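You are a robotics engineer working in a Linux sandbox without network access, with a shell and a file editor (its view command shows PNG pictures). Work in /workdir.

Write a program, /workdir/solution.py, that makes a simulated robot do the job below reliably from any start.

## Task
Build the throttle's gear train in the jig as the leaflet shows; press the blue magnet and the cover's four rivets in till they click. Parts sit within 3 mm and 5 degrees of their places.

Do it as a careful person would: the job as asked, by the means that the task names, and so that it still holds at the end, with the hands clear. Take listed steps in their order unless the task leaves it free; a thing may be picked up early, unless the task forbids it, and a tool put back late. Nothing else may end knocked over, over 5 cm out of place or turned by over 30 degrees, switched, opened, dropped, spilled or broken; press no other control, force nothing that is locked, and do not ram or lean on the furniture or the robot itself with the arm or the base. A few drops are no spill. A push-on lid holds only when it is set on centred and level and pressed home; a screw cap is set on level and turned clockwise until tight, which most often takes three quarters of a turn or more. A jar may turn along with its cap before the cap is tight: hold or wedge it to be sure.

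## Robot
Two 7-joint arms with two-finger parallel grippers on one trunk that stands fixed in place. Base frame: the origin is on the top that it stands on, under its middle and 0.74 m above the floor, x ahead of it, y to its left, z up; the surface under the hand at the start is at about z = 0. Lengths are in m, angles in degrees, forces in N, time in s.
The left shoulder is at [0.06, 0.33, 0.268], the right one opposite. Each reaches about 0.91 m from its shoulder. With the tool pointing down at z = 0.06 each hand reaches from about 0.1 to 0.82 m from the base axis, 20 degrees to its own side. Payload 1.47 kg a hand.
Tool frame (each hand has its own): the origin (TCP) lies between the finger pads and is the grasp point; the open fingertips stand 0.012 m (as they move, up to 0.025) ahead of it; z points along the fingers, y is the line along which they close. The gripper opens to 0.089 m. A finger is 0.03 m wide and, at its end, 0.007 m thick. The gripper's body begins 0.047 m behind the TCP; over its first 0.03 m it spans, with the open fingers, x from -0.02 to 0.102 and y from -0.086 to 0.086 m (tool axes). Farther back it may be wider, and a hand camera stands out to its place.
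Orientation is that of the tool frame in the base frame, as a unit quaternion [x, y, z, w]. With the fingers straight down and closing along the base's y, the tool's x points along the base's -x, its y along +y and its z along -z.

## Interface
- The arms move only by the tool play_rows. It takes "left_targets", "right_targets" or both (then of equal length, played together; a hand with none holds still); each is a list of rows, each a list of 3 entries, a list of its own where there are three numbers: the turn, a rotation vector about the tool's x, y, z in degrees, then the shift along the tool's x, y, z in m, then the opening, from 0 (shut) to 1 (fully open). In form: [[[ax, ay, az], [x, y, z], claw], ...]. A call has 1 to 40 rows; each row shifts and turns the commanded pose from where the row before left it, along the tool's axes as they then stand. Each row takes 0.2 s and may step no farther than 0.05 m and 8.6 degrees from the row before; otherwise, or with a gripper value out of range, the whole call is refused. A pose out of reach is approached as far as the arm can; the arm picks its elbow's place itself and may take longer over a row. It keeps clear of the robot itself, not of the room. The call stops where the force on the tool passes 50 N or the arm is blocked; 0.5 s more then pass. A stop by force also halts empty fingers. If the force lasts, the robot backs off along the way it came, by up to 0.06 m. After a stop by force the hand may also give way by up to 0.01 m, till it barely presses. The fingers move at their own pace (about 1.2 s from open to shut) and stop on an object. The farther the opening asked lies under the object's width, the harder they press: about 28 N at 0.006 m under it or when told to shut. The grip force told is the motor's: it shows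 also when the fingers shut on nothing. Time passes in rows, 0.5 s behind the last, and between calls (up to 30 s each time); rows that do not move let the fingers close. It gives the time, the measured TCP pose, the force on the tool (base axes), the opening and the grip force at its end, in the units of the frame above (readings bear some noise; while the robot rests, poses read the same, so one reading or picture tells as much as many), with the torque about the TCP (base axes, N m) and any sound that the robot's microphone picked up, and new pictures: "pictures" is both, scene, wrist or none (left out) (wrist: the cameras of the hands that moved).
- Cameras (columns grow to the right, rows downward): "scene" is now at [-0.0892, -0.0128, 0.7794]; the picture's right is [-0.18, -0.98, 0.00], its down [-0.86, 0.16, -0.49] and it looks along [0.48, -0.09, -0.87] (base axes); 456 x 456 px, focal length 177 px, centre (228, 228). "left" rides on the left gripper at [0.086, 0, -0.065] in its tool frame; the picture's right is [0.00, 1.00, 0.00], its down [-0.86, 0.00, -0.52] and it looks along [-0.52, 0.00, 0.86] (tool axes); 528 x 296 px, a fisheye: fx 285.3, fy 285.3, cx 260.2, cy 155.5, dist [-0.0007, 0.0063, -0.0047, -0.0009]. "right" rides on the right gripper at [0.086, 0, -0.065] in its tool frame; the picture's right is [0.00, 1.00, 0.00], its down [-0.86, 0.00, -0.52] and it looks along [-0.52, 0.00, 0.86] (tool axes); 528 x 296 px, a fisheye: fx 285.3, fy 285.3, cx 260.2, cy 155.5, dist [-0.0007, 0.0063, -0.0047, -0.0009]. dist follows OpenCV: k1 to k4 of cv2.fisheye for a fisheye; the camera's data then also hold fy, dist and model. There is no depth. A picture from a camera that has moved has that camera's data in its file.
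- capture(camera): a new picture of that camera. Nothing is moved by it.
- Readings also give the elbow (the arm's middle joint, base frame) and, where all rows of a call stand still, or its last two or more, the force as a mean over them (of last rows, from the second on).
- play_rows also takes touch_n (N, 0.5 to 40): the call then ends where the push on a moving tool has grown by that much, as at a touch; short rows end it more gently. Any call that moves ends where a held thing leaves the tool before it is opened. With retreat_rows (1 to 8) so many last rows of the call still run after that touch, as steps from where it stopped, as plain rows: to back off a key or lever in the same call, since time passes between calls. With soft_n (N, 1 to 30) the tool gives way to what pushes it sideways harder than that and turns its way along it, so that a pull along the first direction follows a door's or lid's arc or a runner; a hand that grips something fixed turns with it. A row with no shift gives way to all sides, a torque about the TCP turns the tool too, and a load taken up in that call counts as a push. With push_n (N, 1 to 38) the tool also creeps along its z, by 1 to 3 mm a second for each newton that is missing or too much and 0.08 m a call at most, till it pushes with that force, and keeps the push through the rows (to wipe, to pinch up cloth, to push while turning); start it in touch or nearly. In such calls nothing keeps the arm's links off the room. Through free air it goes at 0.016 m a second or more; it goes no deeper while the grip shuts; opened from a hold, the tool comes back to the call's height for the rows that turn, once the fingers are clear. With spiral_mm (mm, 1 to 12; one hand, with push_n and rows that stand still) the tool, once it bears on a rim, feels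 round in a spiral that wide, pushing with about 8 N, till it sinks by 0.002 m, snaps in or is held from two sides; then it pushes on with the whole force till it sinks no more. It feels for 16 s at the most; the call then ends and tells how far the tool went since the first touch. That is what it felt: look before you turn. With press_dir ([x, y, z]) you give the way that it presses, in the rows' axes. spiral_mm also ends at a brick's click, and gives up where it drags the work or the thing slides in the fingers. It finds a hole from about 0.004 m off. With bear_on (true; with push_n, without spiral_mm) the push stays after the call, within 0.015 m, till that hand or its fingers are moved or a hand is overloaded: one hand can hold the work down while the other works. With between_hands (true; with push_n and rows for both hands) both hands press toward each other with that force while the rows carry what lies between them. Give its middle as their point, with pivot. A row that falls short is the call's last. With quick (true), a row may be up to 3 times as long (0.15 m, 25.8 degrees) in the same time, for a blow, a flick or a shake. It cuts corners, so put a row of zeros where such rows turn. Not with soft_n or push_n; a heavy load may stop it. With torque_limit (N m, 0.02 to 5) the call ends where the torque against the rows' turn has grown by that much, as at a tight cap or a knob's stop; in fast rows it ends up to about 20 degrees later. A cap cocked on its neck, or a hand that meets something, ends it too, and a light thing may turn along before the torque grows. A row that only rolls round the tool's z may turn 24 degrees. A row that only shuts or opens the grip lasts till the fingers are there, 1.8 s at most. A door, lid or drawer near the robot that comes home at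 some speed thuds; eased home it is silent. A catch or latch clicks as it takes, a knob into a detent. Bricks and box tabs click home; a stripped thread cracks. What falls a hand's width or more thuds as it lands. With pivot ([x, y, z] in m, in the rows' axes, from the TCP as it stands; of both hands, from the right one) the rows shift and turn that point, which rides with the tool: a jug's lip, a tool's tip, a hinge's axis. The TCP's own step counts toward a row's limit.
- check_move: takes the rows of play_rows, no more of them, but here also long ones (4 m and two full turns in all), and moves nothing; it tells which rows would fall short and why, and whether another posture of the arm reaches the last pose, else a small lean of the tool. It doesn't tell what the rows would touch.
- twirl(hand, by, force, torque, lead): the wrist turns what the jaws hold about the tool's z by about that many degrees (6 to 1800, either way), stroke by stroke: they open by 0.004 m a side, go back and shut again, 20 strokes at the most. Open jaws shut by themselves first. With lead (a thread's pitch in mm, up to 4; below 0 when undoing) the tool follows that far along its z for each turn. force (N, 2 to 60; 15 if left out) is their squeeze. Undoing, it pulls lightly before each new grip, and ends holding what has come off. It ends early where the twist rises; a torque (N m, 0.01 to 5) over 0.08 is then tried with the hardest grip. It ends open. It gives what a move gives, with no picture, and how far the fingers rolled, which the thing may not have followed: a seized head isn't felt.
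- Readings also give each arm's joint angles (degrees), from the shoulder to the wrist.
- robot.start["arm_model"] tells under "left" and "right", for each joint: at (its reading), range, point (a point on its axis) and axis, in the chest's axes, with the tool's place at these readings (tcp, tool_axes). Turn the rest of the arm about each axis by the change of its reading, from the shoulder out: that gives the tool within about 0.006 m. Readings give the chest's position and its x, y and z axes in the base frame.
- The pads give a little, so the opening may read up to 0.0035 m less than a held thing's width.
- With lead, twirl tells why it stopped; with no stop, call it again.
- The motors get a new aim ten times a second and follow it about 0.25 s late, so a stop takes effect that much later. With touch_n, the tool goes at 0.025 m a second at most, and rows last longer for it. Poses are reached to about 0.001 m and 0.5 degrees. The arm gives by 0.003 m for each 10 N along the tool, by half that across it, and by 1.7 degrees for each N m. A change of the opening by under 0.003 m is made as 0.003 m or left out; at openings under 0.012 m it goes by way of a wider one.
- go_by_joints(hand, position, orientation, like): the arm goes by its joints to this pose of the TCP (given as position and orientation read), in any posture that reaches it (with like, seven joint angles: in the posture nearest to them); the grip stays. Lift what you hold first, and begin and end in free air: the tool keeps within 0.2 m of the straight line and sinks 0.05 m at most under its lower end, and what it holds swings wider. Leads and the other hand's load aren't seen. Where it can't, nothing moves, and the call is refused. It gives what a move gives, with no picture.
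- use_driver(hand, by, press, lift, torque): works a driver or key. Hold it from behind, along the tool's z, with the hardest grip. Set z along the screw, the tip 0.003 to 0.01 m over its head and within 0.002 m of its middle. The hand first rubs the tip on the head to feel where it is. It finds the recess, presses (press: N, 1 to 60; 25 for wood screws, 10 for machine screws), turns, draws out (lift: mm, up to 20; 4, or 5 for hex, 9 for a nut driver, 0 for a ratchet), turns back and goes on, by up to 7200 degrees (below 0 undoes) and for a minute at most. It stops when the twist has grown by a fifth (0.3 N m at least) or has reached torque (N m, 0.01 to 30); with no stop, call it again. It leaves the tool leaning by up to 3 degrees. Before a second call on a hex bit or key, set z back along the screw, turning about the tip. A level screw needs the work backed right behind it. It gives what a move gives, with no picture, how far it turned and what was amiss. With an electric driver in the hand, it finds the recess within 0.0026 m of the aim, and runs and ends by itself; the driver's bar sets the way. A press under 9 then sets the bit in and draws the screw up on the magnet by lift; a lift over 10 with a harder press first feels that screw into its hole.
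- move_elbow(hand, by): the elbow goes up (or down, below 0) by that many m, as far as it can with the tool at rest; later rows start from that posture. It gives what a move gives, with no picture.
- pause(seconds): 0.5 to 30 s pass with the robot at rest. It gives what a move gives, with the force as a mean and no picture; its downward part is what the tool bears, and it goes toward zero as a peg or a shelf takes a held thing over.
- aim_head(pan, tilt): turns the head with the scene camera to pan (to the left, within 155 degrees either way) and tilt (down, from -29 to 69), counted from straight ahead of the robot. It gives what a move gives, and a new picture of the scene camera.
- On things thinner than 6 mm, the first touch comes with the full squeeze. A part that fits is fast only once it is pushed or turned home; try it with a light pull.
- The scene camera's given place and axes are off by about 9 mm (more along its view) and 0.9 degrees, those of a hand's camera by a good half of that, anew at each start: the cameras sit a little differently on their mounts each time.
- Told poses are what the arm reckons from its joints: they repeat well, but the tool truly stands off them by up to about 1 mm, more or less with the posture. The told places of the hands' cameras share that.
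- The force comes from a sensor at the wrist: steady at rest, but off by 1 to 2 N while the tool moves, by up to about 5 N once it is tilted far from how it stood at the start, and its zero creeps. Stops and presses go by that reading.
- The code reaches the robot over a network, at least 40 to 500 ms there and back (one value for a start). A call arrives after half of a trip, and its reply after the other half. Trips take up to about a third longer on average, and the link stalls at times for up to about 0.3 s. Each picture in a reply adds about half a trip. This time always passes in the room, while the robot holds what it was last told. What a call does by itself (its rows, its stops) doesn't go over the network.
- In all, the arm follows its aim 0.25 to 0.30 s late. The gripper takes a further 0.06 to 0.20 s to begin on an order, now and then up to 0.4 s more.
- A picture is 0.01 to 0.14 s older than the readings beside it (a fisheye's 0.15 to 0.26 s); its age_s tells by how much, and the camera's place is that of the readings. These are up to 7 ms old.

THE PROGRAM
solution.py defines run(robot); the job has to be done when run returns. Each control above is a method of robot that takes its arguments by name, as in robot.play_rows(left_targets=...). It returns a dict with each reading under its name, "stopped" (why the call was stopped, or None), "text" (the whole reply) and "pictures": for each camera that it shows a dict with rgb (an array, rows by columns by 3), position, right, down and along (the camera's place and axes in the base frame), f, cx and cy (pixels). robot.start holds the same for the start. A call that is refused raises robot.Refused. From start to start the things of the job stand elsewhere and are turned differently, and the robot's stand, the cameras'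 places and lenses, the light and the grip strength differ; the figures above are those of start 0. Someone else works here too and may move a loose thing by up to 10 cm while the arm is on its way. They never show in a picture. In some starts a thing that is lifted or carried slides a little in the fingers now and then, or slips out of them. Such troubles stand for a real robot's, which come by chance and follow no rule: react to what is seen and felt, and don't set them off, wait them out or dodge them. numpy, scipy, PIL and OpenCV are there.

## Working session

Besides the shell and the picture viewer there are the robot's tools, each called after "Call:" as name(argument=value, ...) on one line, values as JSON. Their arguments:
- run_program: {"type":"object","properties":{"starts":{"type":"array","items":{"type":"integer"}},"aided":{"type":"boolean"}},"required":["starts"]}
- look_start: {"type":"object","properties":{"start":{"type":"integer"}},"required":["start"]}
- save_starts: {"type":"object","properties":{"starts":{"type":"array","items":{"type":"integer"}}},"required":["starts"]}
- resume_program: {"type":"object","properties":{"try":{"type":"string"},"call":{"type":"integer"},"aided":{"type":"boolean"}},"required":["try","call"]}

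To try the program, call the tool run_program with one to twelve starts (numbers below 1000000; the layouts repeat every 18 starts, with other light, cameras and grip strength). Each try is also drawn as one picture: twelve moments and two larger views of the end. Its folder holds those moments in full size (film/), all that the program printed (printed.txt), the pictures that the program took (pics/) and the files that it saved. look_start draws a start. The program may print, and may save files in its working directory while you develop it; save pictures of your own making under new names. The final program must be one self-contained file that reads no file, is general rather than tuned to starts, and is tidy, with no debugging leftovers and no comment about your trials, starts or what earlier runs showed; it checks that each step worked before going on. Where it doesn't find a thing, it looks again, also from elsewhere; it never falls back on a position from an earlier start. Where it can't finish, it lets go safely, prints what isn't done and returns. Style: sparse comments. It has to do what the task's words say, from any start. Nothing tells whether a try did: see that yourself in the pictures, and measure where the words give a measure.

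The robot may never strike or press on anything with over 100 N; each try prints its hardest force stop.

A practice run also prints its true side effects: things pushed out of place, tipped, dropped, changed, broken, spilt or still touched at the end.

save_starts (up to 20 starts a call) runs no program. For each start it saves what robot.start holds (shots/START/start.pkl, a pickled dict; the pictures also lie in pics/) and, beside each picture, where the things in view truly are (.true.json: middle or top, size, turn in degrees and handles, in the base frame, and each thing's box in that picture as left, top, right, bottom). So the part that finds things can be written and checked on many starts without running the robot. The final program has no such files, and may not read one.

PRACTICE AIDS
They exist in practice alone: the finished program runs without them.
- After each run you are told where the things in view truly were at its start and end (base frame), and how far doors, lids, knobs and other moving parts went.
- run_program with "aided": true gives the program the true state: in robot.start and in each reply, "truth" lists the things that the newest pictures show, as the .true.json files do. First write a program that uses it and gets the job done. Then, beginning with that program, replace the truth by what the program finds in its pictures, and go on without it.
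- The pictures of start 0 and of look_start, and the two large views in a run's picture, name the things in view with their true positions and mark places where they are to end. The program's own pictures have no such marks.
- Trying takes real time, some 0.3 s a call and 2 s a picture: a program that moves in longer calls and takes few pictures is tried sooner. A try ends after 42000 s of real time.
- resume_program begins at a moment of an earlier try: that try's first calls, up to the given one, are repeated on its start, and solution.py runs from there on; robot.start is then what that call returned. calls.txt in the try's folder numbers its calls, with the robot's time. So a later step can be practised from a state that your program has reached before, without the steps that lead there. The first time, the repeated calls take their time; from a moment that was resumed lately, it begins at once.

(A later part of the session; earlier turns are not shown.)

```bash
cd /workdir && cat src/e_vision.py src/f_survey.py
```

```text
# ---------------------------------------------------------------- seeing the parts

def ramp(x, middle, span):
    return np.clip(0.5 + (x - middle) / span, 0, 1).astype(np.float32)


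def shades(view):
    """For each colour of the job, how much each pixel shows it; the mat sets the white balance."""
    if view.shades is None:
        r, g, b = view.rgb.astype(np.float32).transpose(2, 0, 1)
        mat = (b > 1.3 * r) & (g > 1.1 * r) & (b > g) & (b < 1.7 * g) & (g > 25)
        gain = [48, 76, 96] / np.median(view.rgb[mat], 0) if mat.mean() > 0.03 else 1
        colour = cv2.GaussianBlur((view.rgb * gain).astype(np.float32), (0, 0), 0.6)
        r, g, b = colour.transpose(2, 0, 1)
        warmth = (r - b) / (r + b + 20)
        core = cv2.GaussianBlur(colour * np.maximum(r - b, 0.1)[..., None] ** 2, (0, 0), 1.3)
        hue = (core[..., 1] - core[..., 2]) / np.maximum(core[..., 0] - core[..., 2], 1e-6)
        neutral = ramp(warmth, -0.15, 0.16) * (1 - ramp(warmth, 0.15, 0.15))
        view.shades = {
            'red': ramp(warmth, 0.25, 0.4) * (hue < 0.13),
            'orange': ramp(warmth, 0.3, 0.4) * ramp(r, 60, 40) * (hue >= 0.13) * (hue < 0.54),
            'brass': ramp((r + g - 2 * b) / (r + g + 2 * b + 60), 0.11, 0.12) * ramp(b, 115, -30) * (hue >= 0.54),
            'blue': ramp((b - 1.2 * g - 0.3 * r) / (b + 25), 0.1, 0.22),
            'white': ramp(np.minimum(r, b), 105, 70) * neutral,
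            'grey': neutral * ramp(g, 40, 24),
            'black': ramp(75 - b - 1.5 * np.abs(b - r), 5, 36),
            'mat': 1 - ramp(warmth, -0.13, 0.14),
        }
    return view.shades


def fill(image, uv, value, scale=1):
    corners = np.rint(((np.clip(uv, -3000, 3000) + 0.5) * scale - 0.5) * 16).astype(np.int32)
    cv2.fillConvexPoly(image, cv2.convexHull(corners), value, cv2.LINE_8, 4)


def silhouette(view, prisms, grow=0.0):
    """The pixels that the prisms cover."""
    mask = np.zeros(view.grey.shape, np.uint8)
    around = np.round(ring((0, 0, 0), 1, 16)[1], 9)
    for frame, size in prisms:
        rim = np.sign(around) * size[:3] + around * (size[3] + grow)
        points = frame @ np.vstack([rim + UP * f * (size[2] + grow) for f in np.linspace(-1, 1, 5)])
        ahead = unit(points - view.eye) @ view.told.axis > 0.05
        if ahead.sum() > 2:
            fill(mask, view.project(points[ahead]), 1)
    return mask > 0


def finger_mask(view):
    near = silhouette(view, placed(view.tool, finger_prisms(view.width)), 3 * MM)
    dark = cv2.dilate((shades(view)['black'] > 0.5).astype(np.uint8), np.ones((3, 3))) > 0
    return near & dark


class Sighting:
    """The piece of a picture around a part, to be compared with drawings of that part."""

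    def __init__(self, view, part, pose, solids, margin=8 * MM):
        self.view, self.part = view, part
        outline = pose @ part.outline()
        uv = view.project(outline)
        self.pixel = norm(outline.mean(0) - view.eye) / view.focal[0]
        self.low = np.clip(uv.min(0) - margin / self.pixel - 3, 0, view.size - 4).astype(int)
        high = np.clip(uv.max(0) + margin / self.pixel + 4, self.low + 4, view.size).astype(int)
        box = np.s_[self.low[1]:high[1], self.low[0]:high[0]]
        self.seen = np.dstack([shades(view)[colour][box] for colour in part.colours])
        probes = 0.85 * outline + 0.15 * outline.mean(0)
        middle = unit(outline.mean(0) - view.eye)
        solids = [(frame, size) for frame, size in solids
                  if norm(np.cross(frame.p - view.eye, middle)) < norm(size[:3]) + size[3] + 0.12]
        front = [solid for solid in solids if hidden([solid], view.eye, probes[::3]).any()]
        covered = silhouette(view, front, MM)[box]
        if part.lowest(pose) > 8 * MM and covered.any():
            near = outline[~hidden(placed(pose, part.shape), view.eye, outline)]
            pixels = np.argwhere(covered)[:, ::-1] + self.low
            depth = np.linalg.norm(near - view.eye, axis=1)[cKDTree(view.project(near)).query(pixels)[1]]
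            covered[covered] = hidden(front, view.eye, view.eye + view.rays(pixels) * (depth[:, None] - 2 * MM))
        weight = 1.0 - (covered | finger_mask(view)[box])
        behind = silhouette(view, solids, 1.5 * MM)[box]
        self.weight = np.dstack([weight * (1 - 0.8 * behind * (colour in PLAIN)) for colour in part.colours])
        self.weight = self.weight.astype(np.float32)
        self.scale = 4 if weight.size < 6000 else 3 if weight.size < 20000 else 2
        self.share = float(view.inside(uv).mean() * self.mean(self.weight[..., :1], self.draw(pose).max(2, keepdims=True)))

    @staticmethod
    def mean(values, weights):
        return (values * weights).sum() / (weights.sum() + 1e-6)

    def draw(self, pose):
        h, w, n = self.seen.shape
        image = np.zeros((h * self.scale, w * self.scale, n), np.uint8)
        faces = self.part.faces(pose.inv() @ self.view.eye, pose.R[2])
        uv = self.view.project(pose @ np.vstack([face[0] for face in faces])) - self.low
        for (_, colour, amount), corners in zip(faces, np.split(uv, np.cumsum([len(face[0]) for face in faces]))):
            if colour == 'through':
                ends = [cv2.convexHull(end.astype(np.float32)) for end in np.split(corners, 2)]
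                area, corners = cv2.intersectConvexConvex(*ends)
                if area <= 0:
                    continue
            fill(image, corners.reshape(-1, 2), [255 * amount * (c == colour) for c in self.part.colours], self.scale)
        return cv2.resize(image, (w, h), interpolation=cv2.INTER_AREA).reshape(h, w, n) / np.float32(255)

    def residual(self, pose, blur):
        stride = max(1, int(blur * 1.3))
        return cv2.GaussianBlur((self.draw(pose) - self.seen) * self.weight, (0, 0), blur)[::stride, ::stride].ravel()

    def likeness(self, pose):
        """Overlap and total of drawing and picture near the part."""
        drawn = cv2.GaussianBlur(self.draw(pose), (0, 0), 0.8).reshape(self.seen.shape)
        near = cv2.dilate((drawn.max(2) > 0.1).astype(np.uint8), np.ones((3, 3)), iterations=int(3 * MM / self.pixel) + 1)
        w = self.weight ** 2 * near[..., None]
        return np.array([2 * (w * drawn * self.seen).sum(), (w * (drawn ** 2 + self.seen ** 2)).sum() + 4])

    def slide(self, pose, reach):
        """The pose shifted along the bench to where it matches best, and that match."""
        drawn, w = self.draw(pose), self.weight ** 2
        k = int(reach / self.pixel) + 1

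        def correlate(a, b):
            return cv2.matchTemplate(cv2.copyMakeBorder(a, k, k, k, k, cv2.BORDER_CONSTANT), b, cv2.TM_CCORR)

        score = 2 * correlate(w * self.seen, drawn) - correlate(w, drawn ** 2)
        row, column = np.unravel_index(score.argmax(), score.shape)
        middle = pose @ self.part.middle
        shift = self.view.on_level(self.view.project(middle) + [column - k, row - k], middle[2]) - middle
        return float(score.max()), pose.moved(shift)


def likeness(sightings, pose):
    overlap, total = sum(s.likeness(pose) for s in sightings)
    return overlap / total


def fit(sightings, vary, spreads, blurs=(2.0, 0.9)):
    """The best pose of the family vary(x), where x is in mm or degrees and expected within spreads."""
    x, prior = np.zeros(len(spreads)), 1 / np.array(spreads, float)
    for blur in blurs:
        def residual(x):
            pose = vary(x)
            return np.concatenate([s.residual(pose, blur) for s in sightings] + [x * prior])

        r = residual(x)
        for _ in range(7):
            J = np.stack([(residual(x + d) - residual(x - d)) / 0.8 for d in 0.4 * np.eye(len(x))], 1)
            step = np.linalg.solve(J.T @ J, -J.T @ r)
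            trials = [(residual(x + f * step), x + f * step) for f in (2.2, 1, 0.4)]
            better, moved = min(trials, key=lambda trial: trial[0] @ trial[0])
            if better @ better >= r @ r:
                break
            r, x, change = better, moved, np.abs(moved - x).max()
            if change < 0.05 * blur:
                break
    return vary(x)


def nudged(part, pose, x, y, yaw=0.0, tilt=0.0, lift=0.0):
    """The pose shifted, turned and tipped about the part's middle, at the same height over the bench."""
    across = np.cross(UP, pose.axis) if abs(pose.axis[2]) < 0.999 else pose.R[:, 1]
    new = pose.turned(turn(UP, yaw) @ turn(across, tilt), pose @ part.middle)
    return new.moved(mm(x, y, lift) + UP * (part.lowest(pose) - part.lowest(new)))


def shifted(part, pose, x):
    return pose.turned(Rot.from_rotvec(x[3:], degrees=True).as_matrix(), pose @ part.middle).moved(x[:3] * MM)


def locate(part, views, spot, solids, reach=0.012, floor=0.0):
    """Fits the part to the pictures near a spot; gives the likeness and the pose."""
    guesses = [pose.moved((spot - pose @ part.middle) * [1, 1, 0] + UP * floor) for pose in part.rests()]
    sightings = [Sighting(view, part, guesses[0], solids, reach + 0.5 * norm(part.middle)) for view in views]
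    first = max(sightings, key=lambda s: s.share / s.pixel)
    if first.share < 0.1:
        return 0.0, guesses[0]
    eyes = [view.eye - spot for view, s in zip(views, sightings) if s.share > 0.3]
    stereo = any(angle(a, b) > 18 for a in eyes for b in eyes)
    starts = []
    for _, pose in sorted((first.slide(pose, reach) for pose in guesses), key=lambda pair: -pair[0]):
        alike = [p for p in starts if abs(p.axis[2] - pose.axis[2]) < 0.01]
        if len(alike) < 2 and all(p.angle_to(pose) > 60 for p in alike):
            starts.append(pose)
    rests = [fit(sightings, lambda x: nudged(part, pose, *x), [30, 30, 60], (2.0,)) for pose in starts]
    rests.sort(key=lambda pose: (1 - likeness(sightings, pose)) * (0.75 if part.usual(pose) else 1))
    sightings = [Sighting(view, part, rests[0], solids) for view in views]
    best = fit(sightings, lambda x: nudged(part, rests[0], *x), [30, 30, 60], (0.9,))
    score = likeness(sightings, best)
    if score > 0.4 and stereo:
        bar = (1 - score) * (0.65 if part.usual(best) and not floor else 1)
        for pose in rests[:1 if score > 0.96 or not part.profile else 5]:
            free = fit(sightings, lambda x: shifted(part, pose, x), [30] * 6)
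            odd = part.lowest(free) > 2.5 * MM or angle(free.axis, best.axis) > 7
            if odd and part.lowest(free) > -2 * MM and 1 - likeness(sightings, free) < bar:
                best, score = free, likeness(sightings, free)
                bar = 1 - score
    return score, best
# ---------------------------------------------------------------- finding the parts

SURVEY = [(-130, 290), (90, 330), (100, 60), (-140, -20), (70, -270), (-130, -280)]
WIDER = [(-20, 450), (-20, -450), (-250, 130), (-250, -130), (150, -100), (-20, 170), (-20, -130),
         (220, 400), (220, -400), (-250, 450), (-250, -450)]
# The colour that gives a part away, the height of that patch and its area, in mm.
SIGNS = {'motor': ('brass', 58, 110), 'axle': ('grey', 3, 200), 'spring': ('brass', 6, 350),
         'gear': ('orange', 8, 2400), 'magnet': ('blue', 7, 250), 'idler': ('white', 16, 1200),
         'cover': ('black', 35, 7500), 'rivet': ('red', 7, 240)}


def find_leaflet(cell):
    """The leaflet's stand, by its lower edge and its corners against the mat."""
    maps = [(view, (1 - 2 * shades(view)['mat']) * ~finger_mask(view) * ~silhouette(view, cell.fixtures['jig']))
            for view in cell.views]
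    terms = []
    for length in (0.012, 0.06, 0.13):
        for ys, weight in ((np.arange(-200, 201, 10), 1), ([-205, -195, 195, 205], 0.5), ([-230, -220, 220, 230], -0.5)):
            terms.append((maps, LEAFLET_SLOPE @ np.array([[0, y * MM, length] for y in ys]), weight))
    terms.append((maps, mm(*[(x, y, 0) for x in (-100, -108) for y in range(-200, 201, 10)]), -1.5))
    score, pose = match(terms, cell.jig @ flat(0.28, 0), (0.12, 0.25), 0.005, range(-24, 25, 2))
    if score < 4:
        raise Trouble('the leaflet was not found')
    return pose


def on_bench(cell, point):
    x, y, _ = (cell.jig.inv() @ point) / MM
    return BENCH[0] < x < BENCH[1] and BENCH[2] < y < BENCH[3] and point[0] > -0.03


def patches(cell, view, part):
    """Where the part's colour shows and no known thing accounts for it."""
    colour, height, area = SIGNS[part.name]
    mask = shades(view)[colour] > (0.3 if colour == 'brass' else 0.5)
    kin = [p for other in cell.parts if other.pose is not None and other is not part
           and (colour in other.colours or colour in PLAIN) for p in other.prisms()]
    if colour in PLAIN:
        kin += MAST + cell.bases() + cell.fixtures['jig'] + cell.fixtures['racks'] + cell.fixtures['leaflet']
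    mask &= ~silhouette(view, kin, 3 * MM) & ~finger_mask(view)
    joined = cv2.dilate(mask.astype(np.uint8), np.ones((3, 3)), iterations=2 * (colour == 'brass'))
    n, labels, stats, centres = cv2.connectedComponentsWithStats(joined)
    sizes, out = np.bincount(labels[mask], minlength=n), []
    supports = cell.supports()
    for size, uv in zip(sizes[1:], centres[1:]):
        if size <= 5:
            continue
        ray = view.on_level(uv, np.arange(130, -1, -2)[:, None] * MM)
        floors = [0.0] + list(ray[distance(supports, ray) < 0, 2][:1])
        for floor in floors:
            point = view.on_level(uv, floor + height * MM)
            ratio = size * (norm(point - view.eye) / view.focal[0] / MM) ** 2 / area
            if 0.15 < ratio < 3 and angle(view.eye - point, UP) < 58 and on_bench(cell, point):
                if not hidden(cell.fixtures['leaflet'], view.eye, point[None])[0]:
                    out.append((point, min(ratio, 1 / ratio)))
    return out


def best_views(cell, views, spot, part, count=3):
    """The nearest pictures that show the spot well."""
    around, ranked = ring(spot, 0.01, 6)[0], []
    for view in views:
        if view.inside(view.project(spot), 12):
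            seen = cell.sight(view, around, view.width, [part]).mean()
            if seen > 0.3:
                ranked.append((norm(view.eye - spot) * (2 - seen) * (1 + angle(view.eye - spot, UP) / 90), view))
    return [view for _, view in sorted(ranked, key=lambda pair: pair[0])[:count]]


def search(cell, part, views):
    """Looks for the part in pictures already taken."""
    groups = []
    for view in views:
        for point, weight in patches(cell, view, part):
            group = next((g for g in groups if norm(g[0] - point) < 0.015 + 0.3 * norm(part.middle)), None)
            if group is None:
                groups.append([point, weight])
            else:
                group[:] = (group[0] * group[1] + point * weight) / (group[1] + weight), group[1] + weight
    found = []
    for spot, _ in sorted(groups, key=lambda g: -g[1])[:5]:
        good = best_views(cell, views, spot, part)
        if good:
            floor = max(0.0, round(spot[2] - SIGNS[part.name][1] * MM, 3))
            score, pose = locate(part, good, spot, cell.solids([part]), 0.012 + 0.6 * norm(part.middle), floor)
            found.append((score - 0.25 * sum(norm(pose @ part.middle - p) < 0.02 for p in part.decoys), pose))
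            if found[-1][0] > 0.85:
                break
    score, pose = max(found, key=lambda pair: pair[0], default=(0, None))
    if score > 0.55:
        part.pose = pose


def review(cell, view):
    """Follows a loose part that has been shoved, and forgets the place of one that is gone."""
    for part in cell.parts:
        if part.pose is None or part.fitted or part.racked:
            continue
        middle, reach = part.pose @ part.middle, np.abs(part.outline()[:, 0]).max()
        if norm(middle - view.eye) < 0.45 and angle(view.eye - middle, UP) < 55:
            sighting = Sighting(view, part, part.pose, cell.solids([part]), reach + 3 * MM)
            if sighting.share > 0.6 and view.inside(view.project(middle), 20):
                pose = sighting.slide(part.pose, reach)[1]
                score = likeness([sighting], pose)
                if score < 0.35:
                    print(f'the {part.name} is no longer where it was')
                    part.lose(middle)
                elif score > 0.7 and norm(pose.p - part.pose.p) > 8 * MM:
                    note('shoved', part.name, round(score, 2), np.round((pose.p - part.pose.p) / MM), versus(cell, part, pose))
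                    part.pose = pose


def seek(cell, spots, wanted):
    """Looks at one spot after the other till the wanted parts are found."""
    for spot in spots:
        if not any(part.missing for part in wanted):
            break
        try:
            review(cell, cell.look_at(spot, 0.38, (0, 15, 30), avoid=[view.eye for view in cell.views]))
        except Trouble:
            continue
        for part in cell.parts:
            if part.missing:
                search(cell, part, cell.views)
    for part in wanted:
        part.sought = True


def find_lost(cell, needed):
    """Looks once for each part that has gone missing, and again for the one that is needed now."""
    needed.sought = False
    for part in cell.parts:
        if part.missing and not part.sought:
            near = [part.last_seen * [1, 1, 0] + mm(x, y, 0) for x, y in ((0, 0), (0, 0), (-90, 0), (90, 0))
                    if part.last_seen is not None]
            cell.views = []
            seek(cell, near + [cell.jig @ mm(x, y, 0) for x, y in SURVEY + WIDER], [part])
    if needed.missing:
        needed.decoys = ()
        raise Trouble(f'the {needed.name} is nowhere to be seen')


def survey(cell):
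    cell.fixtures['racks'] = placed(cell.jig, HOLDER + RACK)
    cell.parts = [Cover()] + [Part(name) for name in ['gear', 'idler', 'magnet', 'spring', 'motor', 'axle'] + 4 * ['rivet']]
    axle = cell.part('axle')
    axle.pose, axle.racked = cell.jig @ Pose(AXLE_STAND), True
    for x, y in SURVEY:
        try:
            cell.look_at(cell.jig @ mm(x, y, 0), 0.41, (0, 15))
        except Trouble as trouble:
            print('survey:', trouble)
    cell.fixtures['leaflet'] = placed(find_leaflet(cell), LEAFLET)
    for part in cell.parts:
        if part.pose is None:
            search(cell, part, cell.views)
    seek(cell, [cell.jig @ mm(x, y, 0) for x, y in WIDER + SURVEY], cell.parts)
    cell.unseen = []
```

```bash
cd /workdir && cat src/g_grips.py src/i_job.py
```

```text
# ---------------------------------------------------------------- choosing a grip

# Sections of a part's profile that the fingers may hold, with a cost for each.
HOLDS = {'motor': {2: 0}, 'axle': {0: 0}, 'spring': {0: 0}, 'gear': {1: 0, 0: 6}, 'magnet': {0: 0},
         'idler': {2: 0, 1: 6, 0: 6}, 'rivet': {1: 0, 0: 6}}
# Tilts at which a part may be put down to be taken anew, the best first.
LAYS = {'motor': (0, 90), 'axle': (90, 0), 'spring': (0,), 'gear': (0, 25, 45), 'magnet': (0, 90),
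        'idler': (0, 42, 60, 75), 'rivet': (90,), 'cover': (0,)}
SPINS = range(0, 360, 15)
HOVER = 0.045


class Grip:
    """The tool's pose in the part's frame, and the turns about the part's axis at which to try it."""

    def __init__(self, tool, width, cost, spins):
        self.tool, self.width, self.cost, self.spins = tool, width, cost, spins
        self.name = (round(width / MM), round(angle(tool.axis, -UP) / 15))


def levelled(pose):
    """The same pose of a round part, spun so that its y is level."""
    y = unit(np.cross(UP, pose.axis)) if abs(pose.axis[2]) < 0.9999 else pose.R[:, 1]
    return Pose(pose.p, np.array([np.cross(y, pose.axis), y, pose.axis]).T)


def side_grip(part, section, pitch, pose):
    """The best place for the pads on a section, clear of the part's wider sections and the bench."""
    z0, z1, radius, _ = part.profile[section]
    R, width = tool_axes(0, pitch), 2 * radius * MM
    depths = (4, 7) if radius > 5 else (1.6, 4, 7)
    z, across, depth = (v.ravel() for v in np.meshgrid(np.arange(z0 + 1, z1, 0.5), np.arange(-13, 13.1), depths))
    tips = (np.outer(z, UP) - np.outer(across, R[:, 0]) + np.outer(depth, R[:, 2]))
    line = np.outer(np.arange(z0 + 0.25, z1, 0.5), UP)
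    touch = []
    for error in np.array([-1, 1]) * (0.5 + 0.8 * abs(pose.axis[2])):
        on_pad = (line + [error, 0, 0] - tips[:, None]) @ R
        touch.append(0.5 * ((np.abs(on_pad[..., 0]) < 14.5) & (on_pad[..., 2] < -0.3) & (on_pad[..., 2] > -30)).sum(1))
    touch = np.minimum(*touch)
    edge = np.array([(x, y * radius, -back) for x in np.linspace(-15, 15, 11) for y in (-1, 1) for back in (0, 8, 20)])
    points = (tips[:, None] + edge @ R.T) * MM
    broader = [solid for solid, other in zip(part.shape, part.profile) if other[2] > radius + 1]
    room = np.minimum(distance(broader, points), (pose @ points)[..., 2]).min(1)
    want = min(z1 - z0 - 1, 9 if part.name != 'axle' else 21)
    score = np.minimum(touch, want) + 0.12 * points[..., 2].min(1) / MM - 0.02 * np.abs(across)
    score += 0.6 * np.minimum(room / MM, 2)
    score[(room < 0.9 * MM) | (touch < min(0.45 * want, 4))] = -np.inf
    best = score.argmax()
    if np.isfinite(score[best]):
        return Pose(tips[best] * MM - R[:, 2] * tip_reach(width), R), width, 4 * max(0, 1 - touch[best] / want)


def rough_grips(part, lying):
    """Grips askew across the whole of a lying part, which are good enough to move it."""
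    points, out = lying @ part.outline(), []
    for yaw in heading(lying.axis) + np.array([-130, -110, -90, -70, -50, 50, 70, 90, 110, 130]):
        ahead, closing = turn(UP, yaw).T[:2]
        across = points @ closing
        ends = np.array([points[np.abs(across - end) < 0.3 * MM].mean(0) for end in (across.min(), across.max())])
        width, middle = np.ptp(across), ends.mean(0)
        skew = angle(ends[1] - ends[0], closing)
        for pitch in range(-60, 46, 15) if skew < 27 and width < 0.075 else ():
            R = tool_axes(yaw, pitch)
            height = max(part.lowest(lying) + 1.7 * MM, middle[2] - 9 * MM) + 15 * MM * abs(R[2, 0])
            tips = middle + UP * (height - middle[2]) + np.outer(np.arange(-20, 21) * MM, ahead)
            on_pad = (ends - tips[:, None]) @ R
            margin = np.minimum(15 * MM - np.abs(on_pad[..., 0]), -on_pad[..., 2]).min(1)
            good = np.flatnonzero(margin > min(3 * MM, margin.max() - 0.1 * MM))
            for k in {good[0], good[-1]} if margin.max() > 1.4 * MM else ():
                tool = lying.inv() @ Pose(tips[k] - R[:, 2] * tip_reach(width), R)
                out.append(Grip(tool, width, 12 + (pitch / 50) ** 2 + skew / 10 - margin[k] / (3 * MM), [0]))
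    return out


def grips(part, lying):
    """The ways to hold the part when it lies like that, the best first."""
    out = []
    if not part.profile:
        for yaw, width, cost in ((0, 34, 0.7), (90, 19, 0), (180, 34, 0.7), (270, 19, 0)):
            for pitch in (0, -15, 15, -30, 30):
                R = tool_axes(yaw, pitch)
                tool = Pose(mm(0, PLUG_Y, 54 + abs(pitch) / 7) - R[:, 2] * tip_reach(width * MM), R)
                out.append(Grip(tool, width * MM, cost + abs(pitch) / 9, [0]))
        return sorted(out, key=lambda grip: grip.cost)
    upright = abs(lying.axis[2]) > 0.985
    for section, cost in HOLDS[part.name].items():
        for pitch in range(-165, 181, 15):
            for side in (0,) if upright else (0, 180):
                pose = lying @ flat(0, 0, side)
                slant = angle(pose.R @ tool_axes(0, pitch)[:, 2], -UP)
                found = side_grip(part, section, pitch, pose) if slant < 78 else None
                if found:
                    spins = SPINS if upright else [side + k for k in (0, -10, 10, -20, 20, -45, 45, -70, 70)]
                    awkward = (slant / 50) ** 2 + (min(abs(pitch), 90) / 50) ** 2 + 1.2 * (pitch != 0)
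                    out.append(Grip(*found[:2], cost + found[2] + awkward, spins))
    if abs(lying.axis[2]) < 0.45:
        out += rough_grips(part, lying)
    return sorted(out, key=lambda grip: grip.cost)


def wider(width, margin):
    return min(max(width + 2 * margin * MM, 0.013), FULL_OPEN)


class Station:
    """A tool pose with the arm, the way and the posture from which to come down to it."""

    def __init__(self, cost, index, arm, tool, way, posture, opening):
        self.cost, self.index, self.arm, self.tool = cost, index, arm, tool
        self.way, self.posture, self.opening = way, posture, opening


def stations(cell, part, tools, costs, width, openings, rise, arms, aslant=False, least=1.2 * MM):
    """For each arm the best of these tool poses that it can come down to, from above or along the fingers."""
    tries = [(k, UP) for k, tool in enumerate(tools) if tool.axis[2] < 0.05]
    tries += [(k, unit(0.2 * UP - tools[k].axis)) for k, _ in tries if aslant and tools[k].axis[2] > -0.94]
    options = []
    for n, opening in enumerate(openings):
        room = np.full(len(tries), 0.02)
        for f, size in ((0, opening), (0, width + MM), (0.3, opening), (0.6, opening), (1, opening)):
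            free = np.flatnonzero(room > least)
            if len(free):
                poses = [tools[tries[i][0]].moved(tries[i][1] * f * rise) for i in free]
                room[free] = np.minimum(room[free], cell.hand_room(poses, size, [part]))
        for (k, way), gap in zip(tries, room):
            if gap > least:
                cost = 0.6 * n + 3 * max(0, 1 - gap / (5 * MM)) ** 2 + 4 * (tools[k].axis[2] > -0.2) + 0.5 * (way is not UP)
                options.append((costs[k] + cost, k, way, opening))
        tries = [option for option, gap in zip(tries, room) if gap < 3 * MM]
    best = []
    for arm in arms if options else ():
        ranked = cell.ranked(arm, [tools[option[1]] for option in options], [option[0] for option in options])[:16]
        if ranked:
            hovers = [tools[options[i][1]].moved(options[i][2] * rise) for _, i, _ in ranked]
            high, strain = arm.chain.solve(hovers, [q for _, _, q in ranked], 16)
            room = cell.arm_room(arm, high, cell.parking(cell.other(arm)))
            total = np.where(room > 0, [cost for cost, _, _ in ranked] + 0.3 * strain, np.inf)
            if np.isfinite(total.min()):
                _, k, way, opening = options[ranked[total.argmin()][1]]
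                best.append(Station(total.min(), k, arm, tools[k], way, high[total.argmin()], opening))
    return sorted(best, key=lambda station: station.cost)


def put_stations(cell, part, tool, width, targets, rise, arms, least=1.2 * MM):
    return stations(cell, part, [pose @ tool for pose, _ in targets], [cost for _, cost in targets],
                    width, [wider(width, 2.5)], rise, arms, least=least)


class Plan:
    def __init__(self, cost, grip, source, spin, pick):
        self.cost, self.grip, self.source, self.spin, self.pick = cost, grip, source, spin, pick


def plan_move(cell, part, sources, targets, rise, most=np.inf):
    """The best arm and grip to bring the part from a source to a target; both are (pose, cost)."""
    best = None
    for grip in grips(part, sources[0][0]):
        if grip.cost > min(best.cost - 0.8 if best else np.inf, most):
            break
        options = [(pose, spin, cost) for pose, cost in sources for spin in grip.spins[:max(1, 24 // len(sources))]]
        tools = [pose @ flat(0, 0, spin) @ grip.tool for pose, spin, _ in options]
        costs = [option[2] + 8 * tool.R[2, 1] ** 2 + (tool.R[2, 0] < -0.3) * 0.4 for tool, option in zip(tools, options)]
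        picks = {pick.arm: pick for pick in stations(
            cell, part, tools, costs, grip.width, [wider(grip.width, 6), wider(grip.width, 2.5)], HOVER,
            cell.arms.values(), aslant=len(sources) == 1 and not part.racked)}
        for put in put_stations(cell, part, grip.tool, grip.width, targets, rise, picks) if picks else ():
            pick = picks[put.arm]
            cost = grip.cost + pick.cost + put.cost + 2 * part.failures.count((put.arm.hand, grip.name))
            if best is None or cost < best.cost:
                best = Plan(cost, grip, *options[pick.index][:2], pick)
    return best


def free_places(cell, part, tilt, count=7):
    """Poses at that tilt on free spots of the bench, with costs that favour room and the middle."""
    spots = plane_grid(flat(0.33, 0, 0, 0.005), 0.18, 0.45, 0.03).reshape(-1, 3)
    spots = spots[[on_bench(cell, spot) for spot in spots]]
    room = np.minimum(*[distance(cell.solids([part]) + cell.bases(), spots + UP * z, reach=0.2) for z in (0, 0.06)])
    room -= np.linalg.norm(part.outline() - part.middle, axis=1).max()
    costs = 3 * np.maximum(0, 1 - room / 0.07) ** 2 + 100 * (room < 0.012) + (spots[:, 1] / 0.3) ** 2
    costs += (np.maximum(0, 0.22 - spots[:, 0]) / 0.08) ** 2
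    out = []
    for _ in range(count):
        k = costs.argmin()
        for yaw in range(0, 360, 30):
            pose = levelled(Pose(R=turn(UP, yaw) @ turn([0, 1, 0], tilt)))
            out.append((pose.moved((spots[k] - pose @ part.middle) * [1, 1, 0] - UP * part.lowest(pose)), costs[k]))
        costs = costs + 100 * (np.linalg.norm(spots - spots[k], axis=1) < 0.07)
    return [(pose, cost) for pose, cost in out if cost < 100]
# ---------------------------------------------------------------- the job

ORDER = ['motor', 'axle', 'spring', 'gear', 'magnet', 'idler', 'cover'] + 4 * ['rivet']


def spun(part, pose):
    return [(pose @ flat(0, 0, spin), 0) for spin in (SPINS if part.profile else [0])]


def lying_over(cell, part):
    """The loose parts that would be swept along if this one were lifted."""
    sweep = np.vstack([part.pose @ (f * part.outline()) + UP * z for f in (1, 0.7) for z in (0.004, 0.01, 0.02)])
    return [other for other in cell.parts if other is not part and not other.fitted and other.pose is not None
            and (other.pose @ other.middle)[2] > (part.pose @ part.middle)[2] + 2 * MM
            and distance(other.prisms(), sweep).min() < 0]


def plan_relay(cell, part):
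    """A move to a free spot of the bench where the part can be taken as its seat demands: (plan, targets)."""
    for tilt in LAYS[part.name]:
        places = free_places(cell, part, tilt)
        for _ in range(3):
            onward = places and plan_move(cell, part, places, *seats(cell, part, cell.jig), most=5.9)
            if not onward:
                break
            targets = spun(part, onward.source) + [(pose, 3) for pose, _ in spun(part, onward.source.moved(UP * 0.009))]
            plan = plan_move(cell, part, [(part.pose, 0)], targets, HOVER)
            if plan:
                return plan, targets
            places = [place for place in places if norm((place[0].p - onward.source.p)[:2]) > 0.04]
        targets = [(pose @ flat(0, 0, spin), cost) for pose, cost in free_places(cell, part, tilt) for spin in (0, 180)]
        plan = targets and plan_move(cell, part, [(part.pose, 0)], targets, HOVER)
        if plan:
            return plan, targets


def lay_anew(cell, part):
    found = plan_relay(cell, part)
    if found:
        plan, targets = found
        note('relay', part.name, plan.pick.arm.hand, plan.grip.name, round(plan.cost, 1), len(targets), np.round(targets[0][0].p, 2), round(angle(targets[0][0].axis, UP)))
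        take(cell, part, plan)
        lay(cell, plan.pick.arm, targets)
        part.relaid += 1
    return bool(found)


def fetch(cell, part):
    """Takes the part in a grip that suits its seat, or does a step toward that; gives the arm that holds it."""
    inspect(cell, part)
    blockers = lying_over(cell, part)
    if not blockers:
        plan = plan_move(cell, part, [(part.pose, 0)], *seats(cell, part, cell.jig), most=5.9)
        if (not plan or plan.cost > 8.5 + 3 * part.relaid) and lay_anew(cell, part):
            return None
        if plan:
            note('plan', plan.pick.arm.hand, plan.grip.name, round(plan.cost, 1), np.round(plan.grip.tool.p / MM, 1), round(plan.pick.opening / MM), np.round(plan.pick.way, 1))
            take(cell, part, plan)
            return plan.pick.arm
        if roll_clear(cell, part):
            return None
        blockers = [other for other in cell.parts if other is not part and not other.fitted and not other.missing
                    and distance(other.prisms(), part.pose @ part.outline()).min() < 0.045]
    for other in blockers:
        inspect(cell, other)
        if lay_anew(cell, other):
            return None
    raise Trouble(f'no grip was found for the {part.name}')


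def recover(cell):
    """Brings the hands clear after a trouble, and gives up a part that has left the fingers."""
    for arm in cell.arms.values():
        arm.aim = arm.pose
        if arm.held and not holds(arm):
            part, arm.held = arm.held, None
            part.lose(arm.pose @ part.grasp @ part.middle)
            part.dropped = True
            arm.grip(min(FULL_OPEN, arm.width + 0.012))
        if cell.hand_room([arm.pose], arm.width)[0] < 0.02 or arm.held:
            arm.line(arm.aim.moved(UP * HOVER), 0.01)


def fit_part(cell, name):
    part = cell.part(name)
    for attempt in range(12):
        save_state(cell, name)
        try:
            arm = next((arm for arm in cell.arms.values() if arm.held), None)
            if arm:
                lay(cell, arm, [(pose, cost + 20 * k) for k, tilt in enumerate(LAYS[arm.held.name])
                                for pose, cost in free_places(cell, arm.held, tilt)])
            if not part.fitted:
                arm = fetch(cell, part)
                if arm:
                    insert(cell, arm)
            if part.fitted:
                if name in SNAPS or name == 'axle':
                    press(cell, part)
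                return
        except Trouble as trouble:
            print(f'{name}: {trouble}')
            recover(cell)
    raise Trouble(f'the {name} is not in its place')


def run(robot):
    cell = Cell(robot)
    locate_station(cell)
    for arm in cell.arms.values():
        calibrate_hand(cell, arm)
    survey(cell)
    for name in ORDER:
        fit_part(cell, name)
    for arm in cell.arms.values():
        cell.park(arm)
```

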